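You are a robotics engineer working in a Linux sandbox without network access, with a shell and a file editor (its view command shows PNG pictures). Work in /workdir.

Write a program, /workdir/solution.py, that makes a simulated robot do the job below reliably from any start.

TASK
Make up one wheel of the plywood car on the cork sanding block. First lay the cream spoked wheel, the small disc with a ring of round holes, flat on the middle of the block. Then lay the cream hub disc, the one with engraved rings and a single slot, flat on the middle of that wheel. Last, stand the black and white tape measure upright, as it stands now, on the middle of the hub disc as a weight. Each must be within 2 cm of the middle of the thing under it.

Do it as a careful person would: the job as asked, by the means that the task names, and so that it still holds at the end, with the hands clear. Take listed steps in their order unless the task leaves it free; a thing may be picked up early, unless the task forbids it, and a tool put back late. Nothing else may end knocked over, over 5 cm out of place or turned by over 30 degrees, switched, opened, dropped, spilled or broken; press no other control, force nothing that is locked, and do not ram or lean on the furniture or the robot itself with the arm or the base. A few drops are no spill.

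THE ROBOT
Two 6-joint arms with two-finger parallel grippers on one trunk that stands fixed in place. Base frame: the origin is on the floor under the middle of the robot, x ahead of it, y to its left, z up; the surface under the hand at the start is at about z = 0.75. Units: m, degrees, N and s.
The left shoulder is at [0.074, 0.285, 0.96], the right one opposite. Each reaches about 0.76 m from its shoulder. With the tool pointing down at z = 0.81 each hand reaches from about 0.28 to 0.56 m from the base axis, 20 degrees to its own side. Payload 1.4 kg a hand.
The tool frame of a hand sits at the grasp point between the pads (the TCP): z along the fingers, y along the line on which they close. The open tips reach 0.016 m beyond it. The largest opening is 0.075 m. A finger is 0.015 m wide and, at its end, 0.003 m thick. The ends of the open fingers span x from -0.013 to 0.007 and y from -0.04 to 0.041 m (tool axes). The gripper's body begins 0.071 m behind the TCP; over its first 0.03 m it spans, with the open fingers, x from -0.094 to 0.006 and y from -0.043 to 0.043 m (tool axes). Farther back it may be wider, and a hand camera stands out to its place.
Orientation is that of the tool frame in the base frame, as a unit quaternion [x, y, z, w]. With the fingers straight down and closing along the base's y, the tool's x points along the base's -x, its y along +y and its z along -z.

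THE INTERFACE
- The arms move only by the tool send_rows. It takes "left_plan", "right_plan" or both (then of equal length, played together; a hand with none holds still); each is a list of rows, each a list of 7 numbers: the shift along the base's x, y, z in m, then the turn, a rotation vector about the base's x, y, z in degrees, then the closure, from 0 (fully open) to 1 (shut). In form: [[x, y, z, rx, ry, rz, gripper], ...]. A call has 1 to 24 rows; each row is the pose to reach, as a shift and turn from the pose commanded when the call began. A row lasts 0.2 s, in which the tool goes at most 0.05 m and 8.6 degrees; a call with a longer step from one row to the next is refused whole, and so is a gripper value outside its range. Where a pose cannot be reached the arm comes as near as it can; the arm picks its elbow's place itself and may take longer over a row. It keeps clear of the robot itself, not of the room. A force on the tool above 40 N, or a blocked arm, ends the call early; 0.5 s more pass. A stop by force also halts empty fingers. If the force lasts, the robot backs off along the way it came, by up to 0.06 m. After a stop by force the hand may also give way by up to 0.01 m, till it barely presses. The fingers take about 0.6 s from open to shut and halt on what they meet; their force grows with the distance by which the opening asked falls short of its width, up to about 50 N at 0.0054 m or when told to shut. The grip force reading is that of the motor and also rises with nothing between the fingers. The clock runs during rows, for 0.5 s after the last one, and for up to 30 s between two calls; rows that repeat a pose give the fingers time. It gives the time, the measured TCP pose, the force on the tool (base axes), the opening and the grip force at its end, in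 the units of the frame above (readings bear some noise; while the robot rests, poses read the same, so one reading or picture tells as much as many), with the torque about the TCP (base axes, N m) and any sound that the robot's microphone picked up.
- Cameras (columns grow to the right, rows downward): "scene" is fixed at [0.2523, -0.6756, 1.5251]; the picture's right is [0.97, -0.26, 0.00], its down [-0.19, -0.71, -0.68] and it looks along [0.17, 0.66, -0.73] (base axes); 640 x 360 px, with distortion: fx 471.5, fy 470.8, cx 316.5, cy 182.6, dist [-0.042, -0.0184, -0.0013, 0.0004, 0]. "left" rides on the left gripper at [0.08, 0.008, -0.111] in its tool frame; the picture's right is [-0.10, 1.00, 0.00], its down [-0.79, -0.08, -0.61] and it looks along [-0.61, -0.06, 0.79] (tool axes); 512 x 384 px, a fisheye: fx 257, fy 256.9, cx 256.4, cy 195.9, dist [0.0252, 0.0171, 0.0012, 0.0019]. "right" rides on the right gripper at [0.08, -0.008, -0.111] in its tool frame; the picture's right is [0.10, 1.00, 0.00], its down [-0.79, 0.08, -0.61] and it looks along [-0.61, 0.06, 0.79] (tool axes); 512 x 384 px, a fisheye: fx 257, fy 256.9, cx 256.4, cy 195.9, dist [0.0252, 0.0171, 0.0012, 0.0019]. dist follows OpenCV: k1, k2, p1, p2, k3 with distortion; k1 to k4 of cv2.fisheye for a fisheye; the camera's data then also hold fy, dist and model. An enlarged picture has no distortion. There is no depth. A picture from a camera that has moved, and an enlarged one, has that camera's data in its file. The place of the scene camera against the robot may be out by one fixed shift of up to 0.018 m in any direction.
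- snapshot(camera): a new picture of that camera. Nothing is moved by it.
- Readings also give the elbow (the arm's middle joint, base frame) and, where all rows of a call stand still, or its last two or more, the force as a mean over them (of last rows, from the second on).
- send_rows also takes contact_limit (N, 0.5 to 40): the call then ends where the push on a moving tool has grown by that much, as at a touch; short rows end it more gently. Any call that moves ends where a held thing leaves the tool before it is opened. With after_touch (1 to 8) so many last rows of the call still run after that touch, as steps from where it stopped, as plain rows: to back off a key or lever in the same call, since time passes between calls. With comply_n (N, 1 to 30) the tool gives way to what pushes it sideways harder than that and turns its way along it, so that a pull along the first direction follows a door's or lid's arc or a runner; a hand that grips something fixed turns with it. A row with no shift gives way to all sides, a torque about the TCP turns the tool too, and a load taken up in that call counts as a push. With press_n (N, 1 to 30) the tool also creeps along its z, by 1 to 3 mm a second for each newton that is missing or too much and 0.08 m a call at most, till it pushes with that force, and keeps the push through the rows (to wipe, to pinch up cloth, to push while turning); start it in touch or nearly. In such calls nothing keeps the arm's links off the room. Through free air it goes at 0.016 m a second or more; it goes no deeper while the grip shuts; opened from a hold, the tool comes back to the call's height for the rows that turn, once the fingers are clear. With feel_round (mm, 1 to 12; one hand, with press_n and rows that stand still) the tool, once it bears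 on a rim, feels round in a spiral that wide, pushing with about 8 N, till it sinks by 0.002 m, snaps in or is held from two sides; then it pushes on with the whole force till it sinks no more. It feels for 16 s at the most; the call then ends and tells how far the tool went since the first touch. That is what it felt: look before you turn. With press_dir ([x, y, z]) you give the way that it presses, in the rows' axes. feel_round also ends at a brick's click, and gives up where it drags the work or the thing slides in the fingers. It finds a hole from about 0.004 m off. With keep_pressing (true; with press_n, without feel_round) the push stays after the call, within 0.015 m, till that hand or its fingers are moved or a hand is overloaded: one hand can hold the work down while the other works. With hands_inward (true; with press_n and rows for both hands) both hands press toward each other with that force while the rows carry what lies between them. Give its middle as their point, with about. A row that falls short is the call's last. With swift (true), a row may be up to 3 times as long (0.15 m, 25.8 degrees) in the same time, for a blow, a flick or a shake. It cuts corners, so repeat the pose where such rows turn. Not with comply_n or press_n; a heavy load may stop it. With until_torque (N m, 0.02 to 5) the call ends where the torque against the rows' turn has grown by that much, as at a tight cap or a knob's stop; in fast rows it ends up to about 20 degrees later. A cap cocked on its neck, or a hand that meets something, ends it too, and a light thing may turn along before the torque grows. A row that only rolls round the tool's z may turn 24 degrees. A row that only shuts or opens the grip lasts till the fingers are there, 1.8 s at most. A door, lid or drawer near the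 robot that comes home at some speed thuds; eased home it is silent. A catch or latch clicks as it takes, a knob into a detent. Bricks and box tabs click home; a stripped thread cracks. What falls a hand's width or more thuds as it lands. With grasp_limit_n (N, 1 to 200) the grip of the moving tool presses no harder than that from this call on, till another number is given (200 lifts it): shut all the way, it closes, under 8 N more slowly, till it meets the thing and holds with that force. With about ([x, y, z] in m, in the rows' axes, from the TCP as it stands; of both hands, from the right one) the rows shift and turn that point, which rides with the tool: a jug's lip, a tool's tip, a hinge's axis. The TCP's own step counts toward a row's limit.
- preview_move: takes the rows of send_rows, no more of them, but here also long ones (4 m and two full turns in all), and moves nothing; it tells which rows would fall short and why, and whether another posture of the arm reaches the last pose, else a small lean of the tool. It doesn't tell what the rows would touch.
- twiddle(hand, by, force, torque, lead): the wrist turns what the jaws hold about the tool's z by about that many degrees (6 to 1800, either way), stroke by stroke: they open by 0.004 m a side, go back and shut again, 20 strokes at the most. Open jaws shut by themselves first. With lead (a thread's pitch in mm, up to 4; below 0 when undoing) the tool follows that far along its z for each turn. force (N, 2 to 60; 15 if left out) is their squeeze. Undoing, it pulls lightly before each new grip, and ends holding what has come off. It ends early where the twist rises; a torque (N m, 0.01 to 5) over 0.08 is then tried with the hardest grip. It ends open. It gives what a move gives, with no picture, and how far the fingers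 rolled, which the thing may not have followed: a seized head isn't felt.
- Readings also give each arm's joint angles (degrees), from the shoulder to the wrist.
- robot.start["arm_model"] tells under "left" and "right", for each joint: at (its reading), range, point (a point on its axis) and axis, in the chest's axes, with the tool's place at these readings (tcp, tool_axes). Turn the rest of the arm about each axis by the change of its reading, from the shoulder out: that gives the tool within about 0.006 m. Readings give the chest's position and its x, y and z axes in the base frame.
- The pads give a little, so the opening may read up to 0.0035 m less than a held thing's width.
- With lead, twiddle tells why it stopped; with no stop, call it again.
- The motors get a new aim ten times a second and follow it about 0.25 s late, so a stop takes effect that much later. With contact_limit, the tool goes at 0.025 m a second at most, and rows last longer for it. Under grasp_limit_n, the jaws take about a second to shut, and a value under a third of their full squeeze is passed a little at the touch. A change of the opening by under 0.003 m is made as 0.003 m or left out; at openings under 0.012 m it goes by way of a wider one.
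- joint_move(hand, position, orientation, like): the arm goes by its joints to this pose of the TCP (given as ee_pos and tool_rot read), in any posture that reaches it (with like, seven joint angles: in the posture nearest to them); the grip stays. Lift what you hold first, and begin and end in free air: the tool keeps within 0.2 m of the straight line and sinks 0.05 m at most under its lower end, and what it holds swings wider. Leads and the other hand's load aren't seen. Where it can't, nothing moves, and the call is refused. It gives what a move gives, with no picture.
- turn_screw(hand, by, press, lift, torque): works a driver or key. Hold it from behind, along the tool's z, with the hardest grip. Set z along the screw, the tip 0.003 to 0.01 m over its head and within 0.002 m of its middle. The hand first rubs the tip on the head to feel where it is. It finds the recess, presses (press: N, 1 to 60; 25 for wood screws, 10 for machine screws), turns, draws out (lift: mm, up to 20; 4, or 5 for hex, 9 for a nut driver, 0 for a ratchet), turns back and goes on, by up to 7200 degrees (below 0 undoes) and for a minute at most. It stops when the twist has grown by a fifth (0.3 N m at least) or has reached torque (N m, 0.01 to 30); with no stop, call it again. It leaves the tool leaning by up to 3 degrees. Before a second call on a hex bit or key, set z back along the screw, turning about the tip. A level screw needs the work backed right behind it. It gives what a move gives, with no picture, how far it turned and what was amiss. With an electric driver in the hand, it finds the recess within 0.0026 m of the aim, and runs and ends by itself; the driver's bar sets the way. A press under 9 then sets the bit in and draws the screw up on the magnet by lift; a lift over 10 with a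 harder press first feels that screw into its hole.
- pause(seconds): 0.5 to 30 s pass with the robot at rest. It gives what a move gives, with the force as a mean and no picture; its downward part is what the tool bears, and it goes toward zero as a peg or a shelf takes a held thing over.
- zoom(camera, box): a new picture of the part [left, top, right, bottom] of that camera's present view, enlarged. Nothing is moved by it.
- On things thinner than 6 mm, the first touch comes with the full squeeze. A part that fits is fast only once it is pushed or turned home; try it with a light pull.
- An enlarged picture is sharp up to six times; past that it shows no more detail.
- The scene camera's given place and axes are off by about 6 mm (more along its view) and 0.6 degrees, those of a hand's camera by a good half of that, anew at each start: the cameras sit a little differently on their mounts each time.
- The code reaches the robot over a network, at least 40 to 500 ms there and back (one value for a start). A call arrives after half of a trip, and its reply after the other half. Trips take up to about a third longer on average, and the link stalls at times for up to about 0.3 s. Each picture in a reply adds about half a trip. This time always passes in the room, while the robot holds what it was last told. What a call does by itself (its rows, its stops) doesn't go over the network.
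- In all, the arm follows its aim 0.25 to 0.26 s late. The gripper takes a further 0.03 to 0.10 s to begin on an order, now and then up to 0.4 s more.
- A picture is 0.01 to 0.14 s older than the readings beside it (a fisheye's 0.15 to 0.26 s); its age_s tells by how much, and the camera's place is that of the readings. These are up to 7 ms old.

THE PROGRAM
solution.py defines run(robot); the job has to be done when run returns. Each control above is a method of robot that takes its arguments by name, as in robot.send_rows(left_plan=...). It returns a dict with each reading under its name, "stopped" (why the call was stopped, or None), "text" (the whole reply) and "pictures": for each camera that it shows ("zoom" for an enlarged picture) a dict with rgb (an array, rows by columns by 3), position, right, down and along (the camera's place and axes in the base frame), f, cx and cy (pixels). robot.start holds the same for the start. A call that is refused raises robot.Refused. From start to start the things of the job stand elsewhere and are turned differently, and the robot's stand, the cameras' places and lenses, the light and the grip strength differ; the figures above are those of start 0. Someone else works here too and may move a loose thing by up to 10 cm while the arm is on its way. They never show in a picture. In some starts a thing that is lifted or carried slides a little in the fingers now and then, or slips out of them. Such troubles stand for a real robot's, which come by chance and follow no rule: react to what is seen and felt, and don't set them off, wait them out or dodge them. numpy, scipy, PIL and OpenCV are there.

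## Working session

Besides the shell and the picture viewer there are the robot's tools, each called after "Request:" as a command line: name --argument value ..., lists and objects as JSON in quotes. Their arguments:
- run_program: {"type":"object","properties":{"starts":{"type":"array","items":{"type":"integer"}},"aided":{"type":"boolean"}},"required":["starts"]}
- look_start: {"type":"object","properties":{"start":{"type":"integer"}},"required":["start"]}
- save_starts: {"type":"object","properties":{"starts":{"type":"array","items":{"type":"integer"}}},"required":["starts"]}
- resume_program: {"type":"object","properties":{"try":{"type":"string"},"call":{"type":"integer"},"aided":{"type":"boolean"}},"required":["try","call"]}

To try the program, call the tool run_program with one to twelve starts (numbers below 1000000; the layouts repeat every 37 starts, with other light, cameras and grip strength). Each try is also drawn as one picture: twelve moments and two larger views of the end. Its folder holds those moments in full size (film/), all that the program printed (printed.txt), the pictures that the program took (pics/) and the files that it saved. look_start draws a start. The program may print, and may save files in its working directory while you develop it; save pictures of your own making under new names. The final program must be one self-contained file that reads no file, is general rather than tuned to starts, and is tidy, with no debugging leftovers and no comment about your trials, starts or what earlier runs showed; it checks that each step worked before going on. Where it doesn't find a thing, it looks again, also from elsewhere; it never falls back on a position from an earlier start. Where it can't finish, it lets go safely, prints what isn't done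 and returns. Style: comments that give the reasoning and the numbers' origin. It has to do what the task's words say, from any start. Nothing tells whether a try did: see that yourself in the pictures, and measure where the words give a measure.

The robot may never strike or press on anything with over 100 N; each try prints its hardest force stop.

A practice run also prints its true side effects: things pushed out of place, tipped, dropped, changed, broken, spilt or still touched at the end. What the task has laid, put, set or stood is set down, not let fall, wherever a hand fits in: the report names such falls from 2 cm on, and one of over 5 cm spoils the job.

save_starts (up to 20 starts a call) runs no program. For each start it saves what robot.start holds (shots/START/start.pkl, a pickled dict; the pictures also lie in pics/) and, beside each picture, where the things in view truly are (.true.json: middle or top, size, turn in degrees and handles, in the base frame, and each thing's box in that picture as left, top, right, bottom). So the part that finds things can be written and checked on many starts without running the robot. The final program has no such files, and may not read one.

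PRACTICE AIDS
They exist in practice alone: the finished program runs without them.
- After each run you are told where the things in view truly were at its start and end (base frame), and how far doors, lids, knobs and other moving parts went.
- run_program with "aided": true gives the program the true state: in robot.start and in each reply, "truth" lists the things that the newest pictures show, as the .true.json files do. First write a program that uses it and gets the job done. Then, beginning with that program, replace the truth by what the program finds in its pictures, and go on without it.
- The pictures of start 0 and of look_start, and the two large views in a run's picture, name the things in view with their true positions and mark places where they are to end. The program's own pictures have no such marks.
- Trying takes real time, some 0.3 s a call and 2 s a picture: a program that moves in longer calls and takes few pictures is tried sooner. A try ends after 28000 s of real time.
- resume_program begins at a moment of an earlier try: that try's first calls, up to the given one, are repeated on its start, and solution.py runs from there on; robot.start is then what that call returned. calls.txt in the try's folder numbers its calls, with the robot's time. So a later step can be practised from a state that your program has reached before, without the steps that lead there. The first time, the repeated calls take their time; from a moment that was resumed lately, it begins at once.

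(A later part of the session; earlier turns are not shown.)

Request:
run_program --starts '[424,425,426,427,428,429,430,431,432,433,434,435]'

```text
start 424: the program ran to its end; ended at 223 s after 172 calls; force stops 0; side effects: none; picture: runs/036_start424/film.png
truly, at the start (base frame, m): spoked wheel middle [0.393, -0.039, 0.751], turned -94.0 degrees; sanding block middle [0.402, 0.061, 0.765], turned 158.0 degrees; hub disc middle [0.484, 0.05, 0.751], turned -158.0 degrees; tape measure middle [0.365, 0.189, 0.783], turned 0.0 degrees; side panel middle [0.585, 0.14, 0.807], turned 18.0 degrees; wing mirror middle [0.566, 0.239, 0.751], turned 40.0 degrees; windscreen frame middle [0.585, 0.168, 0.789], turned 108.0 degrees; side panel middle [0.58, 0.156, 0.757], turned 18.0 degrees; steering wheel middle [0.588, 0.154, 0.771], turned 108.0 degrees; dashboard middle [0.566, 0.091, 0.751], turned -109.0 degrees; bulkhead middle [0.608, 0.148, 0.78], turned 108.0 degrees; axle bar middle [0.58, -0.2, 0.751], turned -90.0 degrees; spent plywood sheet middle [0.57, 0.375, 0.751], turned 7.0 degrees; floor plate middle [0.597, -0.049, 0.754], turned -123.0 degrees; seat side middle [0.592, -0.026, 0.751], turned -68.0 degrees; console rib middle [0.59, 0.09, 0.751], turned -99.0 degrees
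truly, at the end (base frame, m): spoked wheel middle [0.401, 0.059, 0.781], turned -94.0 degrees; sanding block middle [0.402, 0.061, 0.765], turned 158.0 degrees; hub disc middle [0.402, 0.062, 0.784], turned -158.0 degrees; tape measure middle [0.402, 0.063, 0.819], turned 0.0 degrees; display base middle [0.505, -0.555, 0.756], turned -90.0 degrees; instruction sheet middle [0.525, 0.565, 0.75], its own corners [[0.415, 0.631, 0.75], [0.426, 0.484, 0.751], [0.635, 0.498, 0.75], [0.625, 0.646, 0.75]], 100% lying open; spent plywood sheet middle [0.57, 0.375, 0.751], turned 7.0 degrees; rear bumper middle [0.579, -0.3, 0.751], turned -90.0 degrees; front bumper middle [0.609, -0.36, 0.751], turned -90.0 degrees; wing mirror middle [0.566, 0.239, 0.751], turned 40.0 degrees; axle bar middle [0.58, -0.2, 0.751], turned -90.0 degrees; windscreen frame middle [0.585, 0.168, 0.789], turned 108.0 degrees; side panel middle [0.585, 0.14, 0.807], turned 18.0 degrees; side panel middle [0.58, 0.156, 0.757], turned 18.0 degrees; belly plate middle [0.622, 0.223, 0.751], turned -78.0 degrees; boot lid middle [0.629, 0.229, 0.757], turned -74.0 degrees
The spoked wheel is in its place on the sanding block.
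The hub disc is in its place on the spoked wheel.
The tape measure is in its place on the hub disc.

start 425: the program ran to its end; ended at 218 s after 183 calls; force stops 0; side effects: none; picture: runs/036_start425/film.png
truly, at the start (base frame, m): spoked wheel middle [0.5, -0.234, 0.751], turned 60.0 degrees; sanding block middle [0.386, -0.084, 0.765], turned -51.0 degrees; hub disc middle [0.546, -0.169, 0.751], turned -51.0 degrees; tape measure middle [0.374, 0.018, 0.783], turned 0.0 degrees; side panel middle [0.585, 0.09, 0.807], turned 18.0 degrees; axle bar middle [0.58, -0.25, 0.751], turned -90.0 degrees; dashboard middle [0.566, 0.041, 0.751], turned -109.0 degrees; rear bumper middle [0.579, -0.35, 0.751], turned -90.0 degrees; windscreen frame middle [0.585, 0.118, 0.789], turned 108.0 degrees; side panel middle [0.58, 0.106, 0.757], turned 18.0 degrees; steering wheel middle [0.588, 0.104, 0.771], turned 108.0 degrees; console rib middle [0.59, 0.04, 0.751], turned -99.0 degrees; floor plate middle [0.597, -0.099, 0.754], turned -123.0 degrees; nose panel middle [0.631, -0.25, 0.751], turned -90.0 degrees; seat side middle [0.592, -0.076, 0.751], turned -68.0 degrees; wing mirror middle [0.605, -0.04, 0.751], turned -116.0 degrees
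truly, at the end (base frame, m): spoked wheel middle [0.386, -0.088, 0.781], turned 61.0 degrees; sanding block middle [0.386, -0.084, 0.765], turned -51.0 degrees; hub disc middle [0.386, -0.087, 0.784], turned -51.0 degrees; tape measure middle [0.386, -0.087, 0.819], turned 0.0 degrees; display base middle [0.505, -0.605, 0.756], turned -90.0 degrees; rear bumper middle [0.579, -0.35, 0.751], turned -90.0 degrees; spent plywood sheet middle [0.57, 0.325, 0.751], turned 7.0 degrees; front bumper middle [0.609, -0.41, 0.751], turned -90.0 degrees; axle bar middle [0.58, -0.25, 0.751], turned -90.0 degrees; wing mirror middle [0.566, 0.189, 0.751], turned 40.0 degrees; nose panel middle [0.631, -0.25, 0.751], turned -90.0 degrees
Trouble: the right arm stopped in row 2 (right hand): the held thing left the tool; the commanded pose is now the measured one
The spoked wheel is in its place on the sanding block.
The hub disc is in its place on the spoked wheel.
The tape measure is in its place on the hub disc.

start 426: the program ran to its end; ended at 382 s after 300 calls; force stops 0; side effects: none; picture: runs/036_start426/film.png
truly, at the start (base frame, m): spoked wheel middle [0.536, -0.087, 0.751], turned -30.0 degrees; sanding block middle [0.369, -0.056, 0.765], turned -63.0 degrees; hub disc middle [0.469, -0.037, 0.751], turned -175.0 degrees; tape measure middle [0.418, 0.086, 0.783], turned 0.0 degrees; side panel middle [0.585, 0.09, 0.807], turned 18.0 degrees; windscreen frame middle [0.585, 0.118, 0.789], turned 108.0 degrees; dashboard middle [0.566, 0.041, 0.751], turned -109.0 degrees; side panel middle [0.58, 0.106, 0.757], turned 18.0 degrees; steering wheel middle [0.588, 0.104, 0.771], turned 108.0 degrees; wing mirror middle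 [0.566, 0.189, 0.751], turned 40.0 degrees; bulkhead middle [0.608, 0.098, 0.78], turned 108.0 degrees; console rib middle [0.59, 0.04, 0.751], turned -99.0 degrees; belly plate middle [0.622, 0.173, 0.751], turned -78.0 degrees; bonnet middle [0.628, 0.168, 0.76], turned -89.0 degrees; wing mirror middle [0.605, -0.04, 0.751], turned -116.0 degrees; boot lid middle [0.629, 0.179, 0.757], turned -74.0 degrees
truly, at the end (base frame, m): spoked wheel middle [0.372, -0.06, 0.781], turned -33.0 degrees; sanding block middle [0.373, -0.06, 0.765], turned -64.0 degrees; hub disc middle [0.371, -0.06, 0.784], turned -37.0 degrees; tape measure middle [0.373, -0.06, 0.819], turned -8.0 degrees; instruction sheet middle [0.525, 0.515, 0.75], its own corners [[0.415, 0.581, 0.75], [0.426, 0.434, 0.751], [0.635, 0.448, 0.75], [0.625, 0.596, 0.75]], 100% lying open; display base middle [0.505, -0.605, 0.756], turned -90.0 degrees; rear bumper middle [0.579, -0.35, 0.751], turned -90.0 degrees; spent plywood sheet middle [0.57, 0.325, 0.751], turned 7.0 degrees; front bumper middle [0.609, -0.41, 0.751], turned -90.0 degrees; axle bar middle [0.58, -0.25, 0.751], turned -90.0 degrees; wing mirror middle [0.566, 0.189, 0.751], turned 40.0 degrees; nose panel middle [0.631, -0.25, 0.751], turned -90.0 degrees; wood chip middle [0.478, -0.076, 0.751], turned -102.0 degrees
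Trouble: the left arm stopped in row 10 (left hand): the held thing left the tool; the commanded pose is now the measured one
Trouble: the jaws shut to 0 mm on the hub disc
Trouble: the left arm stopped in row 7 (left hand): the held thing left the tool; the commanded pose is now the measured one
Trouble: the right arm stopped in row 8 (right hand): the held thing left the tool; the commanded pose is now the measured one
The spoked wheel is in its place on the sanding block.
The hub disc is in its place on the spoked wheel.
The tape measure is in its place on the hub disc.

start 427: the program ran to its end; ended at 197 s after 168 calls; force stops 0; side effects: none; picture: runs/036_start427/film.png
truly, at the start (base frame, m): spoked wheel middle [0.401, -0.189, 0.751], turned 63.0 degrees; sanding block middle [0.401, -0.091, 0.765], turned -128.0 degrees; hub disc middle [0.526, -0.189, 0.751], turned 119.0 degrees; tape measure middle [0.447, 0.057, 0.783], turned 0.0 degrees; side panel middle [0.585, 0.04, 0.807], turned 18.0 degrees; dashboard middle [0.566, -0.009, 0.751], turned -109.0 degrees; windscreen frame middle [0.585, 0.069, 0.789], turned 108.0 degrees; side panel middle [0.58, 0.056, 0.757], turned 18.0 degrees; axle bar middle [0.58, -0.3, 0.751], turned -90.0 degrees; steering wheel middle [0.588, 0.055, 0.771], turned 108.0 degrees; console rib middle [0.59, -0.01, 0.751], turned -99.0 degrees; floor plate middle [0.597, -0.149, 0.754], turned -123.0 degrees; seat side middle [0.592, -0.126, 0.751], turned -68.0 degrees; rear bumper middle [0.579, -0.4, 0.751], turned -90.0 degrees; nose panel middle [0.631, -0.3, 0.751], turned -90.0 degrees; wing mirror middle [0.605, -0.09, 0.751], turned -116.0 degrees
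truly, at the end (base frame, m): spoked wheel middle [0.399, -0.093, 0.781], turned 63.0 degrees; sanding block middle [0.401, -0.091, 0.765], turned -128.0 degrees; hub disc middle [0.397, -0.094, 0.784], turned 158.0 degrees; tape measure middle [0.396, -0.095, 0.819], turned -1.0 degrees; rear bumper middle [0.579, -0.4, 0.751], turned -90.0 degrees; display base middle [0.505, -0.655, 0.756], turned -90.0 degrees; axle bar middle [0.58, -0.3, 0.751], turned -90.0 degrees; spent plywood sheet middle [0.57, 0.275, 0.751], turned 7.0 degrees; front bumper middle [0.61, -0.46, 0.751], turned -90.0 degrees; wood chip middle [0.478, -0.126, 0.751], turned -102.0 degrees; nose panel middle [0.631, -0.3, 0.751], turned -90.0 degrees
The spoked wheel is in its place on the sanding block.
The hub disc is in its place on the spoked wheel.
The tape measure is in its place on the hub disc.

start 428: the program ran to its end; ended at 219 s after 185 calls; force stops 0; side effects: none; picture: runs/036_start428/film.png
truly, at the start (base frame, m): spoked wheel middle [0.524, -0.027, 0.751], turned 150.0 degrees; sanding block middle [0.424, -0.014, 0.765], turned 77.0 degrees; hub disc middle [0.519, 0.077, 0.751], turned -95.0 degrees; tape measure middle [0.377, 0.28, 0.783], turned 0.0 degrees; display base middle [0.505, -0.555, 0.756], turned -90.0 degrees; front bumper middle [0.609, -0.36, 0.751], turned -90.0 degrees; rear bumper middle [0.579, -0.3, 0.751], turned -90.0 degrees; side panel middle [0.585, 0.14, 0.807], turned 18.0 degrees; tin of beeswax middle [0.68, -0.52, 0.762], turned -90.0 degrees; windscreen frame middle [0.585, 0.168, 0.789], turned 108.0 degrees; steering wheel middle [0.588, 0.154, 0.771], turned 108.0 degrees; side panel middle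 [0.58, 0.156, 0.757], turned 18.0 degrees; bulkhead middle [0.608, 0.148, 0.78], turned 108.0 degrees; spent plywood sheet middle [0.57, 0.375, 0.751], turned 7.0 degrees; dashboard middle [0.566, 0.091, 0.751], turned -109.0 degrees; axle bar middle [0.58, -0.2, 0.751], turned -90.0 degrees
truly, at the end (base frame, m): spoked wheel middle [0.422, -0.011, 0.781], turned 150.0 degrees; sanding block middle [0.424, -0.014, 0.765], turned 77.0 degrees; hub disc middle [0.42, -0.012, 0.784], turned -60.0 degrees; tape measure middle [0.421, -0.012, 0.819], turned 0.0 degrees; display base middle [0.505, -0.555, 0.756], turned -90.0 degrees; spent plywood sheet middle [0.57, 0.375, 0.751], turned 7.0 degrees; rear bumper middle [0.579, -0.3, 0.751], turned -90.0 degrees; front bumper middle [0.609, -0.36, 0.751], turned -90.0 degrees; wing mirror middle [0.566, 0.239, 0.751], turned 40.0 degrees; axle bar middle [0.58, -0.2, 0.751], turned -90.0 degrees; windscreen frame middle [0.585, 0.168, 0.789], turned 108.0 degrees; side panel middle [0.585, 0.14, 0.807], turned 18.0 degrees; side panel middle [0.58, 0.156, 0.757], turned 18.0 degrees
The spoked wheel is in its place on the sanding block.
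The hub disc is in its place on the spoked wheel.
The tape measure is in its place on the hub disc.

start 429: the program ran to its end; ended at 245 s after 188 calls; force stops 0; side effects: none; picture: runs/036_start429/film.png
truly, at the start (base frame, m): spoked wheel middle [0.516, -0.204, 0.751], turned -53.0 degrees; sanding block middle [0.367, -0.132, 0.765], turned 63.0 degrees; hub disc middle [0.48, -0.021, 0.751], turned -89.0 degrees; tape measure middle [0.373, 0.192, 0.783], turned 0.0 degrees; display base middle [0.505, -0.655, 0.756], turned -90.0 degrees; side panel middle [0.585, 0.04, 0.807], turned 18.0 degrees; windscreen frame middle [0.585, 0.068, 0.789], turned 108.0 degrees; side panel middle [0.58, 0.056, 0.757], turned 18.0 degrees; wing mirror middle [0.566, 0.139, 0.751], turned 40.0 degrees; steering wheel middle [0.588, 0.054, 0.771], turned 108.0 degrees; dashboard middle [0.566, -0.009, 0.751], turned -109.0 degrees; bulkhead middle [0.608, 0.048, 0.78], turned 108.0 degrees; console rib middle [0.59, -0.01, 0.751], turned -99.0 degrees; belly plate middle [0.622, 0.123, 0.751], turned -78.0 degrees; bonnet middle [0.628, 0.118, 0.76], turned -89.0 degrees; boot lid middle [0.629, 0.129, 0.757], turned -74.0 degrees
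truly, at the end (base frame, m): spoked wheel middle [0.363, -0.133, 0.781], turned -53.0 degrees; sanding block middle [0.367, -0.132, 0.765], turned 63.0 degrees; hub disc middle [0.362, -0.131, 0.784], turned -93.0 degrees; tape measure middle [0.36, -0.13, 0.819], turned -1.0 degrees; rear bumper middle [0.579, -0.4, 0.751], turned -90.0 degrees; display base middle [0.505, -0.655, 0.756], turned -90.0 degrees; spent plywood sheet middle [0.57, 0.275, 0.751], turned 7.0 degrees; axle bar middle [0.58, -0.3, 0.751], turned -90.0 degrees; front bumper middle [0.609, -0.46, 0.751], turned -90.0 degrees; nose panel middle [0.631, -0.3, 0.751], turned -90.0 degrees; wing mirror middle [0.566, 0.139, 0.751], turned 40.0 degrees
The spoked wheel is in its place on the sanding block.
The hub disc is in its place on the spoked wheel.
The tape measure is in its place on the hub disc.

start 430: the program ran to its end; ended at 240 s after 173 calls; force stops 0; side effects: none; picture: runs/036_start430/film.png
truly, at the start (base frame, m): spoked wheel middle [0.535, -0.077, 0.751], turned -102.0 degrees; sanding block middle [0.395, -0.014, 0.765], turned 52.0 degrees; hub disc middle [0.486, -0.125, 0.751], turned -54.0 degrees; tape measure middle [0.441, 0.212, 0.783], turned 0.0 degrees; side panel middle [0.585, 0.09, 0.807], turned 18.0 degrees; windscreen frame middle [0.585, 0.118, 0.789], turned 108.0 degrees; wing mirror middle [0.566, 0.189, 0.751], turned 40.0 degrees; side panel middle [0.58, 0.106, 0.757], turned 18.0 degrees; steering wheel middle [0.588, 0.104, 0.771], turned 108.0 degrees; dashboard middle [0.566, 0.041, 0.751], turned -109.0 degrees; bulkhead middle [0.608, 0.098, 0.78], turned 108.0 degrees; console rib middle [0.59,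 0.04, 0.751], turned -99.0 degrees; belly plate middle [0.622, 0.173, 0.751], turned -78.0 degrees; bonnet middle [0.628, 0.168, 0.76], turned -89.0 degrees; boot lid middle [0.629, 0.179, 0.757], turned -74.0 degrees; spent plywood sheet middle [0.57, 0.325, 0.751], turned 7.0 degrees
truly, at the end (base frame, m): spoked wheel middle [0.391, -0.015, 0.781], turned -102.0 degrees; sanding block middle [0.395, -0.014, 0.765], turned 52.0 degrees; hub disc middle [0.392, -0.014, 0.784], turned -54.0 degrees; tape measure middle [0.39, -0.011, 0.819], turned 2.0 degrees; instruction sheet middle [0.525, 0.515, 0.75], its own corners [[0.415, 0.581, 0.75], [0.426, 0.434, 0.751], [0.635, 0.448, 0.75], [0.625, 0.596, 0.75]], 100% lying open; display base middle [0.505, -0.605, 0.756], turned -90.0 degrees; rear bumper middle [0.579, -0.35, 0.751], turned -90.0 degrees; spent plywood sheet middle [0.57, 0.325, 0.751], turned 7.0 degrees; front bumper middle [0.609, -0.41, 0.751], turned -90.0 degrees; axle bar middle [0.58, -0.25, 0.751], turned -90.0 degrees; wing mirror middle [0.566, 0.189, 0.751], turned 40.0 degrees
The spoked wheel is in its place on the sanding block.
The hub disc is in its place on the spoked wheel.
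The tape measure is in its place on the hub disc.

start 431: the program ran to its end; ended at 277 s after 167 calls; force stops 0; side effects: none; picture: runs/036_start431/film.png
truly, at the start (base frame, m): spoked wheel middle [0.426, -0.104, 0.751], turned -43.0 degrees; sanding block middle [0.415, -0.018, 0.765], turned -93.0 degrees; hub disc middle [0.526, -0.078, 0.751], turned -167.0 degrees; tape measure middle [0.418, 0.25, 0.783], turned 0.0 degrees; side panel middle [0.585, 0.09, 0.807], turned 18.0 degrees; windscreen frame middle [0.585, 0.118, 0.789], turned 108.0 degrees; wing mirror middle [0.566, 0.189, 0.751], turned 40.0 degrees; side panel middle [0.58, 0.106, 0.757], turned 18.0 degrees; steering wheel middle [0.588, 0.104, 0.771], turned 108.0 degrees; seat side middle [0.592, -0.076, 0.751], turned -68.0 degrees; floor plate middle [0.597, -0.099, 0.754], turned -123.0 degrees; dashboard middle [0.566, 0.041, 0.751], turned -109.0 degrees; steering column middle [0.598, 0.106, 0.771], turned 18.0 degrees; axle bar middle [0.58, -0.25, 0.751], turned -90.0 degrees; bulkhead middle [0.608, 0.098, 0.78], turned 108.0 degrees; console rib middle [0.59, 0.04, 0.751], turned -99.0 degrees
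truly, at the end (base frame, m): spoked wheel middle [0.414, -0.014, 0.781], turned -43.0 degrees; sanding block middle [0.415, -0.018, 0.765], turned -93.0 degrees; hub disc middle [0.414, -0.013, 0.784], turned -152.0 degrees; tape measure middle [0.414, -0.01, 0.819], turned 3.0 degrees; display base middle [0.505, -0.605, 0.756], turned -90.0 degrees; rear bumper middle [0.579, -0.35, 0.751], turned -90.0 degrees; spent plywood sheet middle [0.57, 0.325, 0.751], turned 7.0 degrees; front bumper middle [0.609, -0.41, 0.751], turned -90.0 degrees; axle bar middle [0.58, -0.25, 0.751], turned -90.0 degrees; wing mirror middle [0.566, 0.189, 0.751], turned 40.0 degrees; nose panel middle [0.631, -0.25, 0.751], turned -90.0 degrees
The spoked wheel is in its place on the sanding block.
The hub disc is in its place on the spoked wheel.
The tape measure is in its place on the hub disc.

start 432: the program ran to its end; ended at 247 s after 162 calls; force stops 0; side effects: none; picture: runs/036_start432/film.png
truly, at the start (base frame, m): spoked wheel middle [0.413, -0.216, 0.751], turned -20.0 degrees; sanding block middle [0.382, -0.098, 0.765], turned -97.0 degrees; hub disc middle [0.471, -0.009, 0.751], turned 82.0 degrees; tape measure middle [0.436, 0.047, 0.783], turned 0.0 degrees; side panel middle [0.585, 0.09, 0.807], turned 18.0 degrees; dashboard middle [0.566, 0.041, 0.751], turned -109.0 degrees; windscreen frame middle [0.585, 0.118, 0.789], turned 108.0 degrees; side panel middle [0.58, 0.106, 0.757], turned 18.0 degrees; steering wheel middle [0.588, 0.104, 0.771], turned 108.0 degrees; console rib middle [0.59, 0.04, 0.751], turned -99.0 degrees; bulkhead middle [0.608, 0.098, 0.78], turned 108.0 degrees; wing mirror middle [0.605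, -0.04, 0.751], turned -116.0 degrees; seat side middle [0.592, -0.076, 0.751], turned -68.0 degrees; axle bar middle [0.624, -0.002, 0.751], turned -102.0 degrees; belly plate middle [0.622, 0.173, 0.751], turned -78.0 degrees; bonnet middle [0.628, 0.168, 0.76], turned -89.0 degrees
truly, at the end (base frame, m): spoked wheel middle [0.381, -0.1, 0.781], turned -20.0 degrees; sanding block middle [0.382, -0.098, 0.765], turned -97.0 degrees; hub disc middle [0.38, -0.101, 0.784], turned 82.0 degrees; tape measure middle [0.384, -0.102, 0.819], turned 0.0 degrees; instruction sheet middle [0.525, 0.515, 0.75], its own corners [[0.415, 0.581, 0.75], [0.426, 0.434, 0.751], [0.635, 0.448, 0.75], [0.625, 0.596, 0.75]], 100% lying open; display base middle [0.505, -0.605, 0.756], turned -90.0 degrees; spent plywood sheet middle [0.57, 0.325, 0.751], turned 7.0 degrees; rear bumper middle [0.579, -0.35, 0.751], turned -90.0 degrees; front bumper middle [0.609, -0.41, 0.751], turned -90.0 degrees; axle bar middle [0.58, -0.25, 0.751], turned -90.0 degrees; wing mirror middle [0.566, 0.189, 0.751], turned 40.0 degrees; nose panel middle [0.631, -0.25, 0.751], turned -90.0 degrees; wood chip middle [0.478, -0.076, 0.751], turned -102.0 degrees
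The spoked wheel is in its place on the sanding block.
The hub disc is in its place on the spoked wheel.
The tape measure is in its place on the hub disc.

start 433: the program ran to its end; ended at 239 s after 200 calls; force stops 0; side effects: none; picture: runs/036_start433/film.png
truly, at the start (base frame, m): spoked wheel middle [0.384, -0.127, 0.751], turned 135.0 degrees; sanding block middle [0.369, -0.007, 0.765], turned 12.0 degrees; hub disc middle [0.502, -0.043, 0.751], turned 80.0 degrees; tape measure middle [0.431, 0.1, 0.783], turned 0.0 degrees; seat side middle [0.592, -0.076, 0.751], turned -68.0 degrees; side panel middle [0.585, 0.09, 0.807], turned 18.0 degrees; floor plate middle [0.597, -0.099, 0.754], turned -123.0 degrees; axle bar middle [0.58, -0.25, 0.751], turned -90.0 degrees; dashboard middle [0.566, 0.041, 0.751], turned -109.0 degrees; wing mirror middle [0.605, -0.04, 0.751], turned -116.0 degrees; windscreen frame middle [0.585, 0.118, 0.789], turned 108.0 degrees; side panel middle [0.58, 0.106, 0.757], turned 18.0 degrees; steering wheel middle [0.588, 0.104, 0.771], turned 108.0 degrees; console rib middle [0.59, 0.04, 0.751], turned -99.0 degrees; steering column middle [0.598, 0.106, 0.771], turned 18.0 degrees; bulkhead middle [0.608, 0.098, 0.78], turned 108.0 degrees
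truly, at the end (base frame, m): spoked wheel middle [0.372, -0.008, 0.781], turned 135.0 degrees; sanding block middle [0.374, -0.005, 0.765], turned 12.0 degrees; hub disc middle [0.374, -0.006, 0.784], turned 32.0 degrees; tape measure middle [0.375, -0.005, 0.819], turned 1.0 degrees; display base middle [0.505, -0.605, 0.756], turned -90.0 degrees; spent plywood sheet middle [0.57, 0.325, 0.751], turned 7.0 degrees; rear bumper middle [0.579, -0.35, 0.751], turned -90.0 degrees; front bumper middle [0.609, -0.41, 0.751], turned -90.0 degrees; axle bar middle [0.58, -0.25, 0.751], turned -90.0 degrees; wing mirror middle [0.566, 0.189, 0.751], turned 40.0 degrees; nose panel middle [0.631, -0.25, 0.751], turned -90.0 degrees
Trouble: the right arm stopped in row 6 (right hand): the held thing left the tool; the commanded pose is now the measured one
The spoked wheel is in its place on the sanding block.
The hub disc is in its place on the spoked wheel.
The tape measure is in its place on the hub disc.

start 434: the program ran to its end; ended at 246 s after 187 calls; force stops 0; side effects: none; picture: runs/036_start434/film.png
truly, at the start (base frame, m): spoked wheel middle [0.419, -0.281, 0.751], turned -133.0 degrees; sanding block middle [0.434, -0.117, 0.765], turned -90.0 degrees; hub disc middle [0.518, -0.055, 0.751], turned 174.0 degrees; tape measure middle [0.369, 0.081, 0.783], turned 0.0 degrees; axle bar middle [0.58, -0.3, 0.751], turned -90.0 degrees; rear bumper middle [0.579, -0.4, 0.751], turned -90.0 degrees; nose panel middle [0.631, -0.3, 0.751], turned -90.0 degrees; front bumper middle [0.609, -0.46, 0.751], turned -90.0 degrees; floor plate middle [0.597, -0.149, 0.754], turned -123.0 degrees; side panel middle [0.585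, 0.04, 0.807], turned 18.0 degrees; seat side middle [0.592, -0.126, 0.751], turned -68.0 degrees; dashboard middle [0.566, -0.009, 0.751], turned -109.0 degrees; windscreen frame middle [0.585, 0.068, 0.789], turned 108.0 degrees; side panel middle [0.58, 0.056, 0.757], turned 18.0 degrees; steering wheel middle [0.588, 0.054, 0.771], turned 108.0 degrees; wing mirror middle [0.566, 0.139, 0.751], turned 40.0 degrees
truly, at the end (base frame, m): spoked wheel middle [0.433, -0.116, 0.781], turned -127.0 degrees; sanding block middle [0.434, -0.117, 0.765], turned -90.0 degrees; hub disc middle [0.432, -0.116, 0.784], turned 176.0 degrees; tape measure middle [0.43, -0.117, 0.819], turned 0.0 degrees; rear bumper middle [0.579, -0.4, 0.751], turned -90.0 degrees; axle bar middle [0.58, -0.3, 0.751], turned -90.0 degrees; display base middle [0.505, -0.655, 0.756], turned -90.0 degrees; spent plywood sheet middle [0.57, 0.275, 0.751], turned 7.0 degrees; front bumper middle [0.609, -0.46, 0.751], turned -90.0 degrees; wood chip middle [0.478, -0.126, 0.751], turned -102.0 degrees; nose panel middle [0.631, -0.3, 0.751], turned -90.0 degrees
The spoked wheel is in its place on the sanding block.
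The hub disc is in its place on the spoked wheel.
The tape measure is in its place on the hub disc.

start 435: the program ran to its end; ended at 220 s after 166 calls; force stops 0; side effects: none; picture: runs/036_start435/film.png
truly, at the start (base frame, m): spoked wheel middle [0.501, -0.093, 0.751], turned 135.0 degrees; sanding block middle [0.373, 0.095, 0.765], turned -167.0 degrees; hub disc middle [0.402, -0.001, 0.751], turned 98.0 degrees; tape measure middle [0.49, 0.254, 0.783], turned 0.0 degrees; axle bar middle [0.58, -0.2, 0.751], turned -90.0 degrees; wing mirror middle [0.566, 0.239, 0.751], turned 40.0 degrees; side panel middle [0.585, 0.14, 0.807], turned 18.0 degrees; windscreen frame middle [0.585, 0.168, 0.789], turned 108.0 degrees; floor plate middle [0.597, -0.049, 0.754], turned -123.0 degrees; seat side middle [0.592, -0.026, 0.751], turned -68.0 degrees; side panel middle [0.58, 0.156, 0.757], turned 18.0 degrees; steering wheel middle [0.588, 0.154, 0.771], turned 108.0 degrees; spent plywood sheet middle [0.57, 0.375, 0.751], turned 7.0 degrees; bulkhead middle [0.608, 0.148, 0.78], turned 108.0 degrees; dashboard middle [0.566, 0.091, 0.751], turned -109.0 degrees; rear bumper middle [0.579, -0.3, 0.751], turned -90.0 degrees
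truly, at the end (base frame, m): spoked wheel middle [0.374, 0.092, 0.781], turned 135.0 degrees; sanding block middle [0.373, 0.095, 0.765], turned -167.0 degrees; hub disc middle [0.373, 0.089, 0.784], turned 98.0 degrees; tape measure middle [0.374, 0.09, 0.819], turned 0.0 degrees; display base middle [0.505, -0.555, 0.756], turned -90.0 degrees; spent plywood sheet middle [0.57, 0.375, 0.751], turned 7.0 degrees; rear bumper middle [0.579, -0.3, 0.751], turned -90.0 degrees; wing mirror middle [0.566, 0.239, 0.751], turned 40.0 degrees; front bumper middle [0.609, -0.36, 0.751], turned -90.0 degrees; axle bar middle [0.58, -0.2, 0.751], turned -90.0 degrees; windscreen frame middle [0.585, 0.168, 0.789], turned 108.0 degrees; side panel middle [0.585, 0.14, 0.807], turned 18.0 degrees; side panel middle [0.58, 0.156, 0.757], turned 18.0 degrees; belly plate middle [0.622, 0.223, 0.751], turned -78.0 degrees; boot lid middle [0.629, 0.229, 0.757], turned -74.0 degrees; steering wheel middle [0.588, 0.154, 0.771], turned 108.0 degrees
The spoked wheel is in its place on the sanding block.
The hub disc is in its place on the spoked wheel.
The tape measure is in its place on the hub disc.
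```

View /workdir/runs/036_start426/film.png

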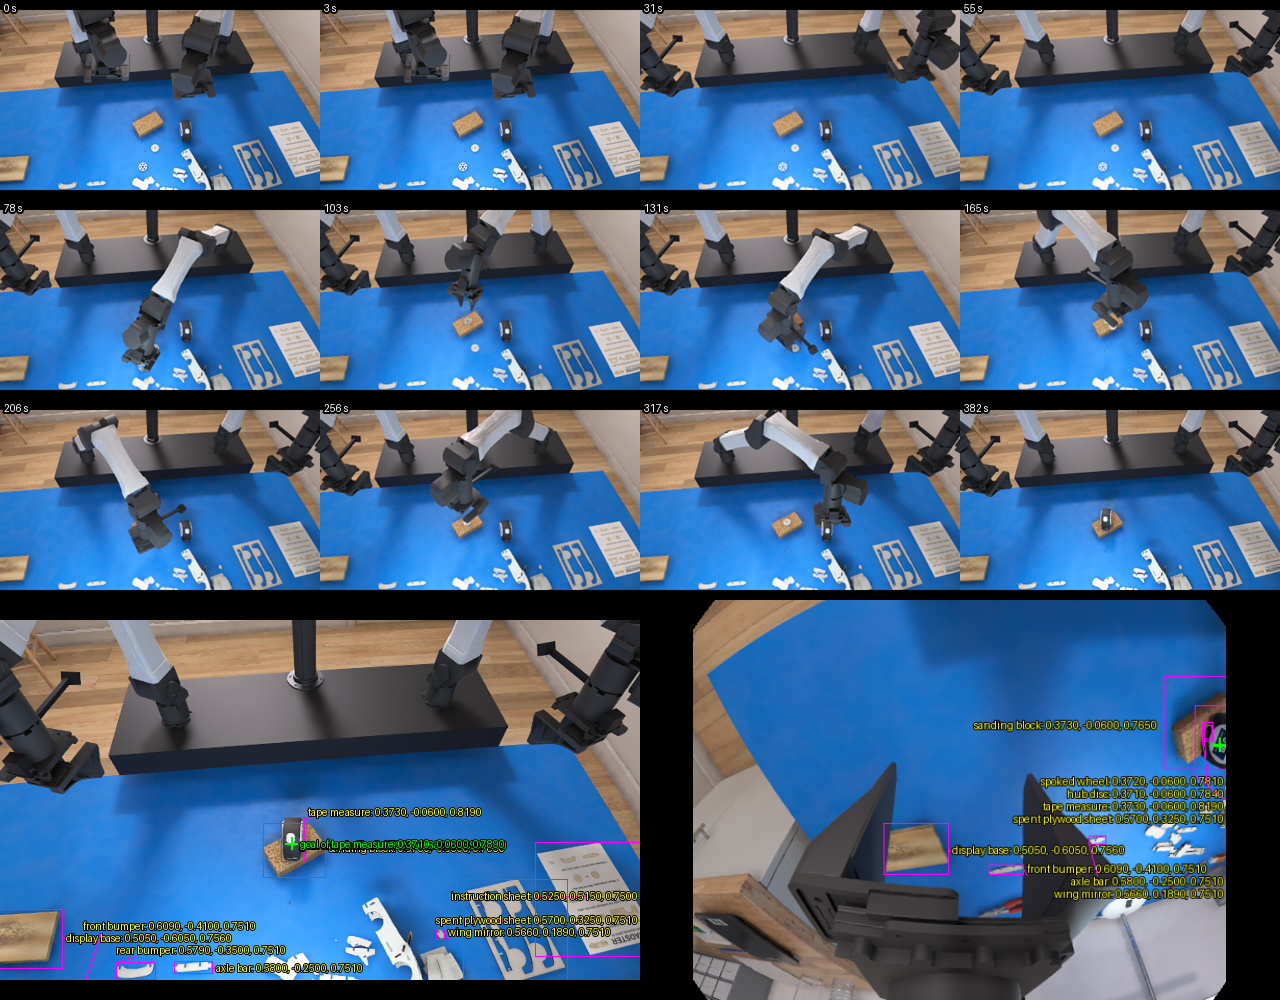

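```bash
cd /workdir && cmp solution.py final_v2.py && cmp solution.py runs/036_start435/solution.py && cmp solution.py runs/034_start412/solution.py && echo same; grep -c "left the tool" runs/03[46]_*/printed.txt | grep -v ':0'; grep -n "DBG\|truth\|open(" solution.py
```

```text
same
runs/034_start413/printed.txt:1
runs/034_start421/printed.txt:1
runs/034_start422/printed.txt:2
runs/034_start423/printed.txt:1
runs/036_start425/printed.txt:1
runs/036_start426/printed.txt:3
runs/036_start433/printed.txt:1
```

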